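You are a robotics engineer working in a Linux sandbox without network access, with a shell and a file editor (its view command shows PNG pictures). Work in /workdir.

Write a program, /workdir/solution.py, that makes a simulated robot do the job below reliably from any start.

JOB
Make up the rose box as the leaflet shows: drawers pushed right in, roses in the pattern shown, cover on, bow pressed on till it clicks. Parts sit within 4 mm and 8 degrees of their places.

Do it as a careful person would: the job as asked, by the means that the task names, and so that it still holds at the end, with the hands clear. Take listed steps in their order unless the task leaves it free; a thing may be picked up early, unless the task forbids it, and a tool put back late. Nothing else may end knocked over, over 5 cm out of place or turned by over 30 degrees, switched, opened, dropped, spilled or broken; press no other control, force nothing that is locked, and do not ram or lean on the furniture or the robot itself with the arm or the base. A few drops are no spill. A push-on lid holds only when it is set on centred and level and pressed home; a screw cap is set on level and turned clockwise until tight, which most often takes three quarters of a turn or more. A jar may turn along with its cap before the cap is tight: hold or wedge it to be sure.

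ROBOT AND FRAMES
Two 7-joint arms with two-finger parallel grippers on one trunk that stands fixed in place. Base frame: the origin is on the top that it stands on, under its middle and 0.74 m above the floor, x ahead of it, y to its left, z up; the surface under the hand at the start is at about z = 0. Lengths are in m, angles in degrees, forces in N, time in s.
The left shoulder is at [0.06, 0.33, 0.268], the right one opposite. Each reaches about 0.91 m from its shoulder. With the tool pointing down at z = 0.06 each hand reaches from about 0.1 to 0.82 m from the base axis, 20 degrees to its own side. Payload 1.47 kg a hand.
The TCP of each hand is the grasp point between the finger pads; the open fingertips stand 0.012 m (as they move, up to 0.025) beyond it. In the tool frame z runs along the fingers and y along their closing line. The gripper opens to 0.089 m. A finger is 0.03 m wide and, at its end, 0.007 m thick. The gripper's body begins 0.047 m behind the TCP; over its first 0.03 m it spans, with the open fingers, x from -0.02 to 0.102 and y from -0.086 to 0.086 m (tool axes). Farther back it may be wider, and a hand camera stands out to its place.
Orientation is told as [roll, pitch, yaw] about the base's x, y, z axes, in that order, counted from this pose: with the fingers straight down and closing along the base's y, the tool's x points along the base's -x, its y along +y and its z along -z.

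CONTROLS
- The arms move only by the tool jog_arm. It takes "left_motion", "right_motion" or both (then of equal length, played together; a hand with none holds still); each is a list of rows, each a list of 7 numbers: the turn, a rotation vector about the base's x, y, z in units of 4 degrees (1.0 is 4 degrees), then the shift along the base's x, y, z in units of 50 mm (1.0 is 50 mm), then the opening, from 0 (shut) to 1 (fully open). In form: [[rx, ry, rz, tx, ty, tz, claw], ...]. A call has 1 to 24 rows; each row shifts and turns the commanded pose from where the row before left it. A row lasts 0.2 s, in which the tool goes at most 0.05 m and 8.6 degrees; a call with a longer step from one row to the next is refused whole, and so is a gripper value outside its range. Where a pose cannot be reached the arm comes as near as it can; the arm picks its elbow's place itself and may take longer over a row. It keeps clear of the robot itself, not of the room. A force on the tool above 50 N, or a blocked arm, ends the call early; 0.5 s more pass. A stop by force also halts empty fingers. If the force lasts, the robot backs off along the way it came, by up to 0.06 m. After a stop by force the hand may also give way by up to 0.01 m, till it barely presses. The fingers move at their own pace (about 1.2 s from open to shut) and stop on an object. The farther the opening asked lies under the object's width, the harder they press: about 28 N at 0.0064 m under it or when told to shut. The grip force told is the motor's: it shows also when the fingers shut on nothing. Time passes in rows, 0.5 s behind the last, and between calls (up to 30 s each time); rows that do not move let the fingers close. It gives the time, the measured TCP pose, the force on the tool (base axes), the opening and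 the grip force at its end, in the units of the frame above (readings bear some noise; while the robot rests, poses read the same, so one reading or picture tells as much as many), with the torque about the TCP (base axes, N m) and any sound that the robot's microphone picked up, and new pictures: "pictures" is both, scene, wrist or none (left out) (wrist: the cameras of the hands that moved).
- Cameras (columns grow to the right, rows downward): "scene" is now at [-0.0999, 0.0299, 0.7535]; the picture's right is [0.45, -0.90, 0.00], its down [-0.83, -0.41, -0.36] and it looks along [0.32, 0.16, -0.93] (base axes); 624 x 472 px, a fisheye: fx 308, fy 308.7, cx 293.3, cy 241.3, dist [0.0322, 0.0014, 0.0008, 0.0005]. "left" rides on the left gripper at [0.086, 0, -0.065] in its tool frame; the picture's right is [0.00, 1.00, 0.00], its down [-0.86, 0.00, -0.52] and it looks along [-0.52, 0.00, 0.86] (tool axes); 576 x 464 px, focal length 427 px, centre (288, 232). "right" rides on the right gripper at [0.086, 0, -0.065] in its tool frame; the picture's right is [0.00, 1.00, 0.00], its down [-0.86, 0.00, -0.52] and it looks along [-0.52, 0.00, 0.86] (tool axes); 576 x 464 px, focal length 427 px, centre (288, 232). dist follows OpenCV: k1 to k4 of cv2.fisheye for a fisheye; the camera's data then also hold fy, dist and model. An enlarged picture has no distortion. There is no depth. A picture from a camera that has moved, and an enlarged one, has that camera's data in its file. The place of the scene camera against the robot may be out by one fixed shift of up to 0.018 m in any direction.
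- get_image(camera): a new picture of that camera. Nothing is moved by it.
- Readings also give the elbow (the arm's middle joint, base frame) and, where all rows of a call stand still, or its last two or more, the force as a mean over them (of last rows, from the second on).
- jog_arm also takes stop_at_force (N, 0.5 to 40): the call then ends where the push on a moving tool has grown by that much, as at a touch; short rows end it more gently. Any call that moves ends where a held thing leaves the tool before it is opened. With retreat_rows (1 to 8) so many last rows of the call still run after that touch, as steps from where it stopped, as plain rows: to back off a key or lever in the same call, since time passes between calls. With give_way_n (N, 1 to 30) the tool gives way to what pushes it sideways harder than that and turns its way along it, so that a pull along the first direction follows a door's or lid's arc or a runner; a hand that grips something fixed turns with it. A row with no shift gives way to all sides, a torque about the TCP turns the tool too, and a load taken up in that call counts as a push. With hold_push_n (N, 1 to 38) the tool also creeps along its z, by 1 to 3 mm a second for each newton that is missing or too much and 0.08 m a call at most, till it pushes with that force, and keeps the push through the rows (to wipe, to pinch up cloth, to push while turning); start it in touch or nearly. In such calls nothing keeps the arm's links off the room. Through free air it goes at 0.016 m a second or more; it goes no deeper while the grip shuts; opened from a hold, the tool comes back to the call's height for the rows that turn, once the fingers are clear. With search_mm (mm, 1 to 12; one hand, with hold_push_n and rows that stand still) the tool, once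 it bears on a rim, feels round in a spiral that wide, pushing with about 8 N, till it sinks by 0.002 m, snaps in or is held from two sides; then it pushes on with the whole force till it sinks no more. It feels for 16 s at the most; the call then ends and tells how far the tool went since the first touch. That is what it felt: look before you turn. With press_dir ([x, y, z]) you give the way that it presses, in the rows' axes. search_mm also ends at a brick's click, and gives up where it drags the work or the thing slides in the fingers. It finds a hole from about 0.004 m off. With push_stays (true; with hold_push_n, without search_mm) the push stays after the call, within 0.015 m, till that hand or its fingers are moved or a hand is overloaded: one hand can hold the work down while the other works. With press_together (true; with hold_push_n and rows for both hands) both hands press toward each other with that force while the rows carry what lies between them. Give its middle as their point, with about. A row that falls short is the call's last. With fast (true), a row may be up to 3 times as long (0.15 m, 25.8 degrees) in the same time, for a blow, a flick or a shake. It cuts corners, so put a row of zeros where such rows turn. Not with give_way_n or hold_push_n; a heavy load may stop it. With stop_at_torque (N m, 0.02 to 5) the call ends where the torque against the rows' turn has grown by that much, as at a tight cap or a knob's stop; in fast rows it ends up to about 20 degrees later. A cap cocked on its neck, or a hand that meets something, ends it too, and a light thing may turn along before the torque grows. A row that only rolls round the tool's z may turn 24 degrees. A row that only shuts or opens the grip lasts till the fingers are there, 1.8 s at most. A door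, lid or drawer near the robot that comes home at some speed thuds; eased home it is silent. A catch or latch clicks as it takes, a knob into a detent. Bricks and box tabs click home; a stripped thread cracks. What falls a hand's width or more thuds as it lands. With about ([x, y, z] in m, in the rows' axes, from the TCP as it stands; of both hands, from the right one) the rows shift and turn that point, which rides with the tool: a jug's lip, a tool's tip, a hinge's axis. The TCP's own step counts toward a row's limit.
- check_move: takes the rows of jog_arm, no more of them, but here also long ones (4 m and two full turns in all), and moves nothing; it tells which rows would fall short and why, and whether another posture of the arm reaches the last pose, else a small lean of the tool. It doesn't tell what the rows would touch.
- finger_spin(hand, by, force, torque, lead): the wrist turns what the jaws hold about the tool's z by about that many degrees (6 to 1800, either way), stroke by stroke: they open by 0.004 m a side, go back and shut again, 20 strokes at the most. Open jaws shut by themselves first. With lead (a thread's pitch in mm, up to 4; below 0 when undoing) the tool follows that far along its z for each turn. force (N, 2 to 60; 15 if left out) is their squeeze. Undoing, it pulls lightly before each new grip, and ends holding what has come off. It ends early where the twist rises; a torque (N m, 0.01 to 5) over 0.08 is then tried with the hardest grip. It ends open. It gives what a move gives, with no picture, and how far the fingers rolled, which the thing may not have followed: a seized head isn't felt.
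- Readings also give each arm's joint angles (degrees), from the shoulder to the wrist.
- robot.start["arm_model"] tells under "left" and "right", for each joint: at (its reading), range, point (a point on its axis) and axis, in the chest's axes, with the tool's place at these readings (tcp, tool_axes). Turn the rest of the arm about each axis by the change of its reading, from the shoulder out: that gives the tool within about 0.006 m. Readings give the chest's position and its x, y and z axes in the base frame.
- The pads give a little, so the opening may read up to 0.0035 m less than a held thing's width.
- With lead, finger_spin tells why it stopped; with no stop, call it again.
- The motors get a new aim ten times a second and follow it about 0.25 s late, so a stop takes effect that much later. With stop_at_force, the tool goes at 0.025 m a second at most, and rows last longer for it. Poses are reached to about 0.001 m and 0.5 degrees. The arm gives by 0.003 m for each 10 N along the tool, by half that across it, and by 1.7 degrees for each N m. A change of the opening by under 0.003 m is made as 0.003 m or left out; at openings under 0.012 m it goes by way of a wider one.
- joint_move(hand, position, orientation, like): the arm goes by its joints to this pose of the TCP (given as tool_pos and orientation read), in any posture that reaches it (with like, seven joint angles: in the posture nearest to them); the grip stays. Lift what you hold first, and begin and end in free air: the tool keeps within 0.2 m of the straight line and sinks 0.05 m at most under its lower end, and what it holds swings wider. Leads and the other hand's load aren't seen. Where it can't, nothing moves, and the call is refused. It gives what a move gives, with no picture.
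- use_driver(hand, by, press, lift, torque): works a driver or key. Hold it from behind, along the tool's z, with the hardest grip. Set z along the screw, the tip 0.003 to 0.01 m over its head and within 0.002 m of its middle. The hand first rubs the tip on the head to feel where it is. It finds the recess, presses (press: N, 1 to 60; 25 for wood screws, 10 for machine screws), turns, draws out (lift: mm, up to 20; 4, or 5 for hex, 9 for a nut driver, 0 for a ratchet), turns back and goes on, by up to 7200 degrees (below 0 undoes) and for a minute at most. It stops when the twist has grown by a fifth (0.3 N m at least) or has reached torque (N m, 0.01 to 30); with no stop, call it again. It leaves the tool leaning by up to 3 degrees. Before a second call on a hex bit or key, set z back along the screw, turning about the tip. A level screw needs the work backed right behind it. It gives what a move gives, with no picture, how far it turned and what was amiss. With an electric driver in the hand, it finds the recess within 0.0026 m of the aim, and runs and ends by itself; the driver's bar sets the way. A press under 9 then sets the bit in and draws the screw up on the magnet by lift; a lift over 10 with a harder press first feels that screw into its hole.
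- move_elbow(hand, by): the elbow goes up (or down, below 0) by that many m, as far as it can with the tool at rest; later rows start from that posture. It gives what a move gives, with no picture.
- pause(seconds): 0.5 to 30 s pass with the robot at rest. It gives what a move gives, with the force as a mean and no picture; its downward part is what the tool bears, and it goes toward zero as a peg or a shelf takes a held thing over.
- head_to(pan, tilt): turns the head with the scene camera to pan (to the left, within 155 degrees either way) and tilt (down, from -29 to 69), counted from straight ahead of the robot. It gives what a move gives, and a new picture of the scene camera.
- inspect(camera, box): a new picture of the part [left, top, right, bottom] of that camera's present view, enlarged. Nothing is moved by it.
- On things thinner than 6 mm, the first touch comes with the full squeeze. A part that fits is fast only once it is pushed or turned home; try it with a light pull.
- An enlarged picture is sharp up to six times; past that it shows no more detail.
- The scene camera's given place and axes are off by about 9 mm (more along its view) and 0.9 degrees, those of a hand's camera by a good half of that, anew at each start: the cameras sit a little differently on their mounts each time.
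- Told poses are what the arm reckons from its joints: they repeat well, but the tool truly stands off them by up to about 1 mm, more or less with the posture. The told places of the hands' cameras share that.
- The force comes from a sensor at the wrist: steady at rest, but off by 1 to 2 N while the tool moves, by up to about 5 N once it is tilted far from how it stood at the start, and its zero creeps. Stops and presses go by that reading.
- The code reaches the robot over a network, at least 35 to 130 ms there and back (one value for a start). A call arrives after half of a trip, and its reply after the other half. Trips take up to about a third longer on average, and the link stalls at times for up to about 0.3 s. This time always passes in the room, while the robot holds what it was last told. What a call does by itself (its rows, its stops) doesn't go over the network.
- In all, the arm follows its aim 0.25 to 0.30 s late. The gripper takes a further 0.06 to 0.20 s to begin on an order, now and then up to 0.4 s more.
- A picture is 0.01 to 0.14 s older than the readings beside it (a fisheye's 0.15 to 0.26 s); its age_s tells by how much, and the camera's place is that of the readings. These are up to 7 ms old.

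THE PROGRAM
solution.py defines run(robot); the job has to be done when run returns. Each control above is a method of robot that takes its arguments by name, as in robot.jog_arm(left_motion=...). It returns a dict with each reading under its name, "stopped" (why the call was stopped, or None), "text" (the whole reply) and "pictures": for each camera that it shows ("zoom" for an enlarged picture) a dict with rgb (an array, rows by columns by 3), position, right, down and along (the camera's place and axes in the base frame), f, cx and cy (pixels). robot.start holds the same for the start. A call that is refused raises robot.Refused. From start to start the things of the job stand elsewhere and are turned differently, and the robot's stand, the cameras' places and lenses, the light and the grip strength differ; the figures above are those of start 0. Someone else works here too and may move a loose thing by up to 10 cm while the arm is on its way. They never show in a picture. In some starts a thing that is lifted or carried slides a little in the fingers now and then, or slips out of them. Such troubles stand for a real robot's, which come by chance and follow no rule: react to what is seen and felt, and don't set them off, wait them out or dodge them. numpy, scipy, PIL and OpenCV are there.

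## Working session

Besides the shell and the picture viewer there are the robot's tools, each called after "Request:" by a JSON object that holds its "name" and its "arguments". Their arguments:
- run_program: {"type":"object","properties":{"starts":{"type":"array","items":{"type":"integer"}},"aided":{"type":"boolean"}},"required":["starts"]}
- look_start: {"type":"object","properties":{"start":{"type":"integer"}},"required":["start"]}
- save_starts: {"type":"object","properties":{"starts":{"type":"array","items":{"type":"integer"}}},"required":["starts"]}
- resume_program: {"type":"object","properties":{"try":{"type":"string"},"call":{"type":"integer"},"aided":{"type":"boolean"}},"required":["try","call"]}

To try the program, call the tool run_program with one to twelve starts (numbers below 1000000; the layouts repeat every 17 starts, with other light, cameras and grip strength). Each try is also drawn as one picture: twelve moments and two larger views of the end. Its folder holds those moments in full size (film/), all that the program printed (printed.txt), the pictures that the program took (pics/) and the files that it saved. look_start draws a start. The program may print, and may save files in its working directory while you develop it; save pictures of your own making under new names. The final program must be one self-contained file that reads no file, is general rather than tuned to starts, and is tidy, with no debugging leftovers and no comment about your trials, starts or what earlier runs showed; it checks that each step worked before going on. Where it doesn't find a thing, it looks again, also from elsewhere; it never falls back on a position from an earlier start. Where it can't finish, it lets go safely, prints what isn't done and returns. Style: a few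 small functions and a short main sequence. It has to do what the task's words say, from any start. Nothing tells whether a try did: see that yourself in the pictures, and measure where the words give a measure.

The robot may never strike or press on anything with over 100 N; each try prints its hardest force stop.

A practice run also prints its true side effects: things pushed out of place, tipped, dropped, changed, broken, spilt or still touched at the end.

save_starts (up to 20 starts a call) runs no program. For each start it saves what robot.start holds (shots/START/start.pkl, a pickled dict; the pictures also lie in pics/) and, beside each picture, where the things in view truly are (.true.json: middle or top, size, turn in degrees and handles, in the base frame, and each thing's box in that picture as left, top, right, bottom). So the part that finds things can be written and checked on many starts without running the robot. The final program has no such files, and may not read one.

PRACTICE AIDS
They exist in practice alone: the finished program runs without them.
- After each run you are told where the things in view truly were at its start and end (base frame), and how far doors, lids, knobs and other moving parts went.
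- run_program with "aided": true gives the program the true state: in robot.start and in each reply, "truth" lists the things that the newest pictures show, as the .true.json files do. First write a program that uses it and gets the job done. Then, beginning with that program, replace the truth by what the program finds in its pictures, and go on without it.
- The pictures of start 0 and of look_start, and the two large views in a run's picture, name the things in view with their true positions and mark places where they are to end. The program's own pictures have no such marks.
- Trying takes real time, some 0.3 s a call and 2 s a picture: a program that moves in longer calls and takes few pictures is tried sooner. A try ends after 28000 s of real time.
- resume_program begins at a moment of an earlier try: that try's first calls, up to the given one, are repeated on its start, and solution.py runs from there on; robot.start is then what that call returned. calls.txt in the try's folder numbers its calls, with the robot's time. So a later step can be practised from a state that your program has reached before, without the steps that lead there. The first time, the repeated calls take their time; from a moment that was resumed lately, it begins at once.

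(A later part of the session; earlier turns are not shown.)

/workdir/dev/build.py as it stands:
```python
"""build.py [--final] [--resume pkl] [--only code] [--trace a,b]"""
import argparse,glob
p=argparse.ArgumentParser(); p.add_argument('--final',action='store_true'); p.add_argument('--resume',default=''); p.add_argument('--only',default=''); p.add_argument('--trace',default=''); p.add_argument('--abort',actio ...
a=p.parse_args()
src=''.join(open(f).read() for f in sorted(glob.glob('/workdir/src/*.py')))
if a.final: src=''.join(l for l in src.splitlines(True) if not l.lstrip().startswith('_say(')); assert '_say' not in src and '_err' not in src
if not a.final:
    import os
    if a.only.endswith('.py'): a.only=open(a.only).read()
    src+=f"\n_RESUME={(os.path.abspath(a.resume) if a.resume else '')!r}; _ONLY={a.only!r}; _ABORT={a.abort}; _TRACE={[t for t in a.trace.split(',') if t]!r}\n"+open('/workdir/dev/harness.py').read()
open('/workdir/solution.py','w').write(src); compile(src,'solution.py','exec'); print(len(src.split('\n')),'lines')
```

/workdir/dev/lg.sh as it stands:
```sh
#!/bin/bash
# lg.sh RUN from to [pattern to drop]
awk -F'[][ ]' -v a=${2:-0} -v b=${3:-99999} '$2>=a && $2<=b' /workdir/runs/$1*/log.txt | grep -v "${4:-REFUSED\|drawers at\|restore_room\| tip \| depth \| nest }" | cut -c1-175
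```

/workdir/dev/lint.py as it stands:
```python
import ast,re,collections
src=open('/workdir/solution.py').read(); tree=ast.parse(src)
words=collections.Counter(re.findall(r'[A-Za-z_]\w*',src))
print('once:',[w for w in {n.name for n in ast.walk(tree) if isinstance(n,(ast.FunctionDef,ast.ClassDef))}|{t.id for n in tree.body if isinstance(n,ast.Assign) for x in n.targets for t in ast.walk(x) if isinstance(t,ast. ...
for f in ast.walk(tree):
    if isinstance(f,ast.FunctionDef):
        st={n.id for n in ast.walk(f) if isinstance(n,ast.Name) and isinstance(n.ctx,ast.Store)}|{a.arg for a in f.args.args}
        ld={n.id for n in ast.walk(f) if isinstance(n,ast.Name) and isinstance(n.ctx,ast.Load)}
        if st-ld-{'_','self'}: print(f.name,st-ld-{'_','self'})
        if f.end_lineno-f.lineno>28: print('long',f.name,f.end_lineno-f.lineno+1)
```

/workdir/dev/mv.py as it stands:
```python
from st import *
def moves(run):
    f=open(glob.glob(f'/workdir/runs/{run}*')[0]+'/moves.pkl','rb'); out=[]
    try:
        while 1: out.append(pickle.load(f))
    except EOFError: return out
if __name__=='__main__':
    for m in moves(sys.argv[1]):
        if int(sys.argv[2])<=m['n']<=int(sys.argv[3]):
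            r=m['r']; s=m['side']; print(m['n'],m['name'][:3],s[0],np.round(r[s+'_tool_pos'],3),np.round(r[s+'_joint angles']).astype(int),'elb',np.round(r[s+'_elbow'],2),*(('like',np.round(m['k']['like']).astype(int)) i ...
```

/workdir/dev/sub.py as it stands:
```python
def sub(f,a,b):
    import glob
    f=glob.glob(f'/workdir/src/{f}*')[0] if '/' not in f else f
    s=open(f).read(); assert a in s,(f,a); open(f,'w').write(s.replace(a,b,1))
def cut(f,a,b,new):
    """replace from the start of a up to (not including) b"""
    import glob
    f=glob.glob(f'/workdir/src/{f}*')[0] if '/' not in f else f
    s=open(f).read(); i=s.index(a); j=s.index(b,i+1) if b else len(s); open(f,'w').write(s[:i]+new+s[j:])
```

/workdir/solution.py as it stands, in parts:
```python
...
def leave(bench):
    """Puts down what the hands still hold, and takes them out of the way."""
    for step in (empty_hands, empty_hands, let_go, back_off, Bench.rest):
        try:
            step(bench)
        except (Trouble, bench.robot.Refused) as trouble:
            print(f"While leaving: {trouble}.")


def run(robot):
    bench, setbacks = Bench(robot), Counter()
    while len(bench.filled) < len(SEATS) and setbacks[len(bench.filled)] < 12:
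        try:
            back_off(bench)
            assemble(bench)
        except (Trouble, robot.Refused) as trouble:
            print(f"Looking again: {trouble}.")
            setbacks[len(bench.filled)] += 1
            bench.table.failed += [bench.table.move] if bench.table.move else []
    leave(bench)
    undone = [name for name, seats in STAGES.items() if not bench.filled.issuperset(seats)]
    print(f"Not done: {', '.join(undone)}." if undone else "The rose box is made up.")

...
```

Request:
{"name": "run_program", "arguments": {"starts": [226,210,214,213,211], "aided": true}}

```text
start 226: the program ran to its end; ended at 814 s after 500 calls; force stops 0; side effects: none; picture: runs/056_start226/film.png
truly, at the start (base frame, m): rose box middle [0.28, 0.317, 0.037], turned -92.0 degrees; soap drawer middle [0.416, 0.139, 0.015], turned 176.0 degrees; soap drawer middle [0.557, 0.073, 0.015], turned -163.0 degrees; soap rose middle [0.497, 0.608, 0.031], turned 95.0 degrees; soap rose middle [0.408, 0.561, 0.038], turned -89.0 degrees; soap rose middle [0.409, 0.503, 0.038], turned -89.0 degrees; soap rose middle [0.283, 0.692, 0.031], turned -22.0 degrees; soap rose middle [0.35, 0.561, 0.038], turned -89.0 degrees; soap rose middle [0.35, 0.475, 0.038], turned -73.0 degrees; soap rose middle [0.291, 0.618, 0.038], turned -89.0 degrees; soap rose middle [0.292, 0.56, 0.038], turned -89.0 degrees; soap rose middle [0.293, 0.502, 0.038], turned -89.0 degrees; soap rose middle [0.077, 0.597, 0.031], turned 57.0 degrees; soap rose middle [0.234, 0.559, 0.038], turned -89.0 degrees; soap rose middle [0.15, 0.476, 0.031], turned 2.0 degrees; clear cover middle [0.25, 0.086, 0.037], turned 1.0 degrees
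truly, at the end (base frame, m): rose box middle [0.29, 0.319, 0.037], turned -90.0 degrees; soap drawer middle [0.252, 0.37, 0.019], turned -90.0 degrees; soap drawer middle [0.253, 0.268, 0.019], turned -90.0 degrees; soap rose middle [0.34, 0.245, 0.078], turned 46.0 degrees; soap rose middle [0.241, 0.293, 0.078], turned -56.0 degrees; soap rose middle [0.241, 0.243, 0.078], turned -34.0 degrees; soap rose middle [0.29, 0.294, 0.078], turned -87.0 degrees; soap rose middle [0.29, 0.394, 0.078], turned -23.0 degrees; soap rose middle [0.34, 0.294, 0.078], turned -75.0 degrees; soap rose middle [0.24, 0.343, 0.078], turned -150.0 degrees; soap rose middle [0.34, 0.345, 0.078], turned -104.0 degrees; soap rose middle [0.239, 0.393, 0.078], turned -119.0 degrees; soap rose middle [0.339, 0.394, 0.078], turned 59.0 degrees; soap rose middle [0.29, 0.244, 0.078], turned -90.0 degrees; soap rose middle [0.291, 0.344, 0.078], turned -45.0 degrees; clear cover middle [0.291, 0.32, 0.103], turned 90.0 degrees
Looking again: a rose does not go into its hole.
The rose box is made up.
[500] END real 858s cpu 79s

start 210: the program ran to its end; ended at 813 s after 482 calls; force stops 0; side effects: none; picture: runs/056_start210/film.png
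truly, at the start (base frame, m): rose box middle [0.256, -0.053, 0.037], turned -93.0 degrees; soap drawer middle [0.43, -0.129, 0.015], turned -170.0 degrees; soap drawer middle [0.607, -0.296, 0.015], turned 141.0 degrees; soap rose middle [0.529, 0.236, 0.034], turned 149.0 degrees; soap rose middle [0.436, 0.163, 0.038], turned -87.0 degrees; soap rose middle [0.439, 0.105, 0.038], turned -87.0 degrees; soap rose middle [0.482, 0.311, 0.031], turned -17.0 degrees; soap rose middle [0.378, 0.16, 0.038], turned -87.0 degrees; soap rose middle [0.381, 0.103, 0.038], turned -87.0 degrees; soap rose middle [0.308, 0.4, 0.016], turned 3.0 degrees; soap rose middle [0.32, 0.158, 0.038], turned -87.0 degrees; soap rose middle [0.323, 0.1, 0.038], turned -87.0 degrees; soap rose middle [0.117, 0.226, 0.031], turned 178.0 degrees; soap rose middle [0.262, 0.155, 0.038], turned -87.0 degrees; soap rose middle [0.265, 0.097, 0.038], turned -87.0 degrees; clear cover middle [0.291, -0.309, 0.037], turned -1.0 degrees
truly, at the end (base frame, m): rose box middle [0.267, -0.058, 0.037], turned -95.0 degrees; soap drawer middle [0.233, -0.005, 0.019], turned -95.0 degrees; soap drawer middle [0.225, -0.104, 0.019], turned -96.0 degrees; soap rose middle [0.219, -0.029, 0.078], turned 129.0 degrees; soap rose middle [0.215, -0.078, 0.078], turned -32.0 degrees; soap rose middle [0.21, -0.129, 0.078], turned -78.0 degrees; soap rose middle [0.264, -0.083, 0.078], turned 39.0 degrees; soap rose middle [0.26, -0.132, 0.078], turned -47.0 degrees; soap rose middle [0.224, 0.021, 0.078], turned -63.0 degrees; soap rose middle [0.324, 0.013, 0.078], turned -40.0 degrees; soap rose middle [0.273, 0.016, 0.078], turned -94.0 degrees; soap rose middle [0.27, -0.033, 0.078], turned -52.0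 degrees; soap rose middle [0.31, -0.137, 0.078], turned -96.0 degrees; soap rose middle [0.319, -0.038, 0.078], turned -107.0 degrees; soap rose middle [0.314, -0.087, 0.078], turned -78.0 degrees; clear cover middle [0.267, -0.059, 0.103], turned 85.0 degrees
The rose box is made up.
[482] END real 883s cpu 119s

start 214: the program ran to its end; ended at 746 s after 453 calls; force stops 0; side effects: none; picture: runs/056_start214/film.png
truly, at the start (base frame, m): rose box middle [0.21, -0.045, 0.037], turned 176.0 degrees; soap drawer middle [0.459, -0.124, 0.015], turned 50.0 degrees; soap drawer middle [0.462, -0.268, 0.015], turned 154.0 degrees; soap rose middle [0.457, 0.283, 0.031], turned 130.0 degrees; soap rose middle [0.422, 0.153, 0.038], turned -90.0 degrees; soap rose middle [0.422, 0.095, 0.038], turned -90.0 degrees; soap rose middle [0.322, 0.314, 0.031], turned -167.0 degrees; soap rose middle [0.364, 0.153, 0.038], turned -90.0 degrees; soap rose middle [0.364, 0.095, 0.038], turned -90.0 degrees; soap rose middle [0.306, 0.211, 0.038], turned -90.0 degrees; soap rose middle [0.306, 0.153, 0.038], turned -90.0 degrees; soap rose middle [0.306, 0.095, 0.038], turned -90.0 degrees; soap rose middle [0.275, 0.404, 0.016], turned -163.0 degrees; soap rose middle [0.248, 0.153, 0.038], turned -90.0 degrees; soap rose middle [0.103, 0.132, 0.031], turned -32.0 degrees; clear cover middle [0.27, -0.255, 0.037], turned -177.0 degrees
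truly, at the end (base frame, m): rose box middle [0.215, -0.042, 0.037], turned 176.0 degrees; soap rose middle [0.19, -0.04, 0.078], turned 127.0 degrees; soap rose middle [0.193, 0.01, 0.078], turned -109.0 degrees; soap rose middle [0.143, 0.013, 0.078], turned 145.0 degrees; soap rose middle [0.286, -0.096, 0.078], turned -157.0 degrees; soap rose middle [0.14, -0.036, 0.078], turned -94.0 degrees; soap rose middle [0.294, 0.003, 0.078], turned -94.0 degrees; soap rose middle [0.244, 0.007, 0.078], turned -64.0 degrees; soap rose middle [0.289, -0.047, 0.078], turned -95.0 degrees; soap rose middle [0.239, -0.043, 0.078], turned -94.0 degrees; soap rose middle [0.136, -0.086, 0.078], turned 116.0 degrees; soap rose middle [0.237, -0.093, 0.078], turned -94.0 degrees; soap rose middle [0.186, -0.09, 0.078], turned -65.0 degrees; clear cover middle [0.216, -0.042, 0.103], turned 176.0 degrees; dotted bow middle [0.216, -0.042, 0.135], turned -79.0 degrees; header card middle [0.468, -0.515, 0.069], turned -90.0 degrees
The rose box is made up.
[453] END real 761s cpu 71s

start 213: the program ran to its end; ended at 682 s after 424 calls; force stops 0; side effects: none; picture: runs/056_start213/film.png
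truly, at the start (base frame, m): rose box middle [0.286, -0.088, 0.037], turned 84.0 degrees; soap drawer middle [0.458, -0.119, 0.015], turned -171.0 degrees; soap drawer middle [0.551, -0.321, 0.015], turned 100.0 degrees; soap rose middle [0.486, 0.287, 0.031], turned 158.0 degrees; soap rose middle [0.517, 0.165, 0.031], turned -137.0 degrees; soap rose middle [0.422, 0.095, 0.038], turned -90.0 degrees; soap rose middle [0.378, 0.279, 0.031], turned 10.0 degrees; soap rose middle [0.364, 0.153, 0.038], turned -90.0 degrees; soap rose middle [0.364, 0.095, 0.038], turned -90.0 degrees; soap rose middle [0.283, 0.334, 0.031], turned -121.0 degrees; soap rose middle [0.306, 0.153, 0.038], turned -90.0 degrees; soap rose middle [0.306, 0.095, 0.038], turned -90.0 degrees; soap rose middle [0.116, 0.207, 0.031], turned 33.0 degrees; soap rose middle [0.248, 0.153, 0.038], turned -90.0 degrees; soap rose middle [0.248, 0.095, 0.038], turned -90.0 degrees; clear cover middle [0.335, -0.303, 0.037], turned 0.0 degrees
truly, at the end (base frame, m): rose box middle [0.278, -0.091, 0.037], turned 84.0 degrees; soap rose middle [0.325, -0.121, 0.078], turned -148.0 degrees; soap rose middle [0.33, -0.072, 0.078], turned 69.0 degrees; soap rose middle [0.336, -0.022, 0.078], turned -66.0 degrees; soap rose middle [0.22, -0.16, 0.078], turned 3.0 degrees; soap rose middle [0.287, -0.017, 0.078], turned -96.0 degrees; soap rose middle [0.319, -0.171, 0.078], turned -141.0 degrees; soap rose middle [0.281, -0.067, 0.078], turned -118.0 degrees; soap rose middle [0.27, -0.165, 0.078], turned -126.0 degrees; soap rose middle [0.275, -0.116, 0.078], turned -141.0 degrees; soap rose middle [0.237, -0.011, 0.078], turned 25.0 degrees; soap rose middle [0.226, -0.111, 0.078], turned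 -127.0 degrees; soap rose middle [0.231, -0.061, 0.078], turned -111.0 degrees; clear cover middle [0.278, -0.092, 0.103], turned 84.0 degrees; dotted bow middle [0.278, -0.092, 0.135], turned -87.0 degrees; tester bar middle [0.3, -0.715, 0.017], turned -90.0 degrees
The rose box is made up.
[424] END real 730s cpu 93s

start 211: the program ran to its end; ended at 711 s after 434 calls; force stops 0; side effects: none; picture: runs/056_start211/film.png
truly, at the start (base frame, m): rose box middle [0.296, 0.344, 0.037], turned 11.0 degrees; soap drawer middle [0.486, 0.244, 0.015], turned 170.0 degrees; soap drawer middle [0.426, 0.084, 0.015], turned -174.0 degrees; soap rose middle [0.422, 0.611, 0.038], turned -90.0 degrees; soap rose middle [0.422, 0.553, 0.038], turned -90.0 degrees; soap rose middle [0.422, 0.495, 0.038], turned -90.0 degrees; soap rose middle [0.417, 0.69, 0.031], turned 8.0 degrees; soap rose middle [0.364, 0.553, 0.038], turned -90.0 degrees; soap rose middle [0.306, 0.611, 0.038], turned -90.0 degrees; soap rose middle [0.306, 0.553, 0.038], turned -90.0 degrees; soap rose middle [0.306, 0.495, 0.038], turned -90.0 degrees; soap rose middle [0.272, 0.693, 0.031], turned 118.0 degrees; soap rose middle [0.087, 0.515, 0.031], turned -1.0 degrees; clear cover middle [0.225, 0.108, 0.037], turned -9.0 degrees; dotted bow middle [0.475, 0.384, 0.015], turned -105.0 degrees; rose tester bottle middle [0.361, -0.046, 0.037], turned -90.0 degrees
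truly, at the end (base frame, m): rose box middle [0.295, 0.346, 0.037], turned 11.0 degrees; soap drawer middle [0.35, 0.319, 0.019], turned 11.0 degrees; soap drawer middle [0.252, 0.301, 0.019], turned 11.0 degrees; soap rose middle [0.28, 0.293, 0.078], turned -155.0 degrees; soap rose middle [0.328, 0.302, 0.078], turned -64.0 degrees; soap rose middle [0.23, 0.283, 0.078], turned 131.0 degrees; soap rose middle [0.212, 0.381, 0.078], turned -27.0 degrees; soap rose middle [0.222, 0.332, 0.078], turned -169.0 degrees; soap rose middle [0.378, 0.311, 0.078], turned -66.0 degrees; soap rose middle [0.32, 0.351, 0.078], turned -124.0 degrees; soap rose middle [0.369, 0.36, 0.078], turned -93.0 degrees; soap rose middle [0.271, 0.342, 0.078], turned -124.0 degrees; soap rose middle [0.359, 0.409, 0.078], turned 68.0 degrees; soap rose middle [0.261, 0.39, 0.078], turned -65.0 degrees; soap rose middle [0.311, 0.4, 0.078], turned -3.0 degrees; clear cover middle [0.296, 0.346, 0.103], turned 11.0 degrees
Looking again: the fingers met something above a purple rose.
The rose box is made up.
[434] END real 731s cpu 77s
```

```bash
cd /workdir/dev && grep "check_box\| room \|restore \|TROUBLE" ../runs/056*/log.txt | sed 's/..\/runs\/056_start//; s/\/log.txt//' | cut -c1-110; bash lg.sh 056_start226 0 999 "xxx" | grep -B7 "does not go into" | cut -c1-170;  bash lg.sh 056_start211 0 999 "xxx" | grep -B3 "met something" | cut -c1-170
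```

```text
210:[55 111s] room 5.7 [0.075 0.    0.   ] [drawer(0.431,-0.135,0.000 y-170 s0.57)<-0.5,0.4 0.0> bow(0.421,0.0
210:[90 181s] check_box 0.0288 0.13 0.13
210:[111 210s] check_box 0.0009 0.3 0.3
210:[144 265s] check_box 0.0032 0.21 0.21
210:[165 310s] restore [-0.093  0.     0.   ] [-0.093  0.     0.   ]
210:[171 320s] check_box 0.1034 0.09 0.07
210:[183 339s] check_box 0.0311 0.07 0.07
210:[448 760s] check_box 0.0044 0.62 0.62
211:[60 113s] room 4.5 [0. 0. 0.] [cover(0.226,0.108,0.000 y-9 s0.53)<0.8,-0.2 -0.2>] left 1
211:[90 186s] check_box 0.0016 0.27 0.27
211:[123 242s] check_box 0.0013 0.77 0.77
211:[227 412s] TROUBLE the fingers met something above a purple rose | take:1644 < fetch:2236 < complete:2260
211:[402 666s] check_box 0.0397 0.33 0.29
213:[61 94s] room 1.2 [0. 0. 0.] [bow(0.470,0.005,0.000 y0 s0.83)] right 1
213:[88 145s] check_box 0.0012 0.29 0.29
213:[122 206s] check_box 0.0027 0.29 0.29
213:[390 629s] check_box 0.0049 0.65 0.65
214:[56 99s] room 6.2 [ 0.   -0.09  0.  ] [cover(0.272,-0.256,0.000 y3 s0.50)<1.5,-0.8 -0.4>] right 1
214:[80 171s] check_box 0.0295 0.15 0.15
214:[101 202s] check_box 0.0019 0.24 0.24
214:[134 256s] check_box 0.0009 0.79 0.79
214:[154 297s] restore [0.001 0.093 0.   ] [0.001 0.093 0.   ]
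214:[160 310s] check_box 0.0895 0.08 0.04
214:[172 330s] check_box 0.0404 0.16 0.16
214:[418 691s] check_box 0.0074 0.61 0.61
226:[56 89s] room 8.9 [0.18 0.   0.  ] [bow(0.437,0.364,0.000 y0 s0.67)] left 19
226:[75 130s] check_box 0.0719 0.15 0.1
226:[96 159s] check_box 0.0014 0.76 0.76
226:[131 217s] check_box 0.0018 0.74 0.74
226:[154 267s] restore [-0.197  0.001  0.   ] [-0.197  0.001  0.   ]
226:[161 286s] check_box 0.0909 0.06 0.05
226:[174 309s] check_box 0.0724 0.12 0.09
226:[358 575s] TROUBLE a rose does not go into its hole | plant_rose:1937 < fit:2210 < fetch:2236
226:[468 766s] check_box 0.0031 0.61 0.61
[328 529s] == fetch [8 9 10 11] real 507 cpu 47
[328 529s] drawers at [0.4, -0.4]
[328 529s] plan purple(0.292,0.502,0.053 y0 s0.98)<-1.0,-0.1 t0> left 11 2.3 165
[333 535s] hover purple(0.292,0.502,0.053 y0 s0.86)<-1.2,-0.5 t0> [ 0.0001 -0.0004  0.    ] 0.76
[340 546s] tip [14.   0.5 64. ] [11.7  0.  64.9] True True 3 true [13.6  0.1 36.8] t0 dyaw -74.9
[346 553s] depth 0.0077 [0.7, -0.3, -1.1]
[350 557s] depth -0.0071 [-0.1, -0.2, 0.0]
[358 575s] TROUBLE a rose does not go into its hole | plant_rose:1937 < fit:2210 < fetch:2236
[218 397s] drawers at [0.3, 0.4]
[218 397s] plan purple(0.306,0.495,0.053 y0 s0.99)<-0.2,-0.4 t0> left 5 2.2 165
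[223 406s] hover purple(0.306,0.493,0.053 y0 s0.94)<0.3,-1.6 t0> [-0.0006 -0.0008  0.    ] 0.81
[227 412s] TROUBLE the fingers met something above a purple rose | take:1644 < fetch:2236 < complete:2260
```

```bash
cd /workdir/dev && python3 mv.py 056_start211 221 228 | cut -c1-150; for r in 048_start108 048_start116 050_start161; do n=$(grep -m1 "met something above" ../runs/$r/log.txt | sed 's/\[\([0-9]*\) .*/\1/'); bash lg.sh $r $((n-6)) $n | grep hover; python3 mv.py $r $((n-3)) $n | cut -c1-150; done
```

```text
222 jog l [0.306 0.498 0.112] [-28 -16 -13 152  10  53  43] elb [0.03 0.33 0.56] [0.1 0.  0.6] 0.0883 
224 jog l [0.306 0.498 0.112] [-28 -16 -13 153  10  53  43] elb [0.03 0.33 0.56] [0.2 0.3 0.4] 0.0506 
225 jog l [0.306 0.498 0.078] [-27 -10 -14 154  12  46  40] elb [0.05 0.34 0.56] [0.3 0.2 0.3] 0.0506 STOP
226 jog l [0.307 0.499 0.078] [-27 -10 -14 154  12  46  40] elb [0.05 0.34 0.56] [0.  0.3 1. ] 0.0506 STOP
227 jog l [0.306 0.499 0.078] [-27 -10 -14 154  12  46  40] elb [0.05 0.34 0.56] [0.2 0.2 0.6] 0.0506 STOP
228 jog l [0.306 0.498 0.2  ] [-29 -25 -12 144   7  70  48] elb [-0.01  0.3   0.56] [0.1 0.2 0.4] 0.0506 
[403 684s] hover red(0.508,0.102,0.019 y80 t80 s0.89)<-1.0,1.9 t80> [ 0.0004 -0.0005  0.    ] 0.81
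402 jog l [0.511 0.119 0.068] [  16   31  -14  117   73   74 -147] elb [0.25 0.29 0.49] [ 1.9  2.1 -0.8] 0.0504 
404 jog l [0.511 0.119 0.049] [  15   34  -14  117   74   73 -149] elb [0.26 0.29 0.48] [ 2.1  2.1 -0.8] 0.0504 STOP
405 jog l [0.511 0.119 0.048] [  15   34  -14  117   74   73 -149] elb [0.26 0.29 0.48] [ 1.3  2.3 -0.2] 0.0504 STOP
[261 431s] hover purple(0.380,0.099,0.053 y0 s0.96)<0.9,0.5 t0> [0.     0.0005 0.    ] 0.89
262 jog l [0.379 0.098 0.113] [  -1   -5   37  142    5   42 -148] elb [0.08 0.3  0.56] [0.  0.  0.5] 0.0504 
263 jog l [0.38  0.099 0.079] [  -1    1   37  143   -2   36 -143] elb [0.11 0.3  0.56] [0.  0.1 0.4] 0.0504 STOP
264 jog l [0.381 0.098 0.078] [  -1    1   37  144   -1   35 -144] elb [0.11 0.3  0.56] [ 0.1 -0.1  0.5] 0.0504 STOP
265 jog l [0.381 0.099 0.078] [  -1    1   37  144   -1   35 -144] elb [0.11 0.3  0.56] [0.1 0.4 0.4] 0.0504 STOP
[454 786s] hover red(0.513,0.225,0.019 y84 t80 s0.78)<-0.4,0.8 t80> [ 0.0003 -0.0002  0.    ] 0.77
453 jog l [0.514 0.243 0.069] [ -13   30    1  117   58   74 -147] elb [0.25 0.37 0.49] [-0.7  0.2 -0.9] 0.0506 
455 jog l [0.515 0.242 0.049] [ -13   33    1  116   59   72 -150] elb [0.26 0.38 0.48] [-0.7  0.3 -0.9] 0.0506 STOP
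456 jog l [0.515 0.242 0.05 ] [ -13   33    1  116   59   72 -149] elb [0.26 0.38 0.48] [-0.8  0.1 -1.4] 0.0506 STOP
```

```bash
cd /workdir/dev && cat > e.py <<'E'
from sub import *
sub('90','''        except (Trouble, bench.robot.Refused) as trouble:
            print(f"While leaving''','''        except Exception as trouble:
            print(f"While leaving''')
sub('90','''        except (Trouble, robot.Refused) as trouble:
''','''        except Exception as trouble:  # whatever it was, the hands still have to be made safe
''')
E
python3 e.py && python3 build.py --final && python3 lint.py; awk 'length>120{print FILENAME": "FNR}' ../solution.py; grep -n "_say\|_err\|truth\|open(" ../solution.py; cp ../solution.py ../tmp/final_057.py
```

```text
2300 lines
once: ['numpy', 'run']
long search 32
put_cover {'axes'}
```

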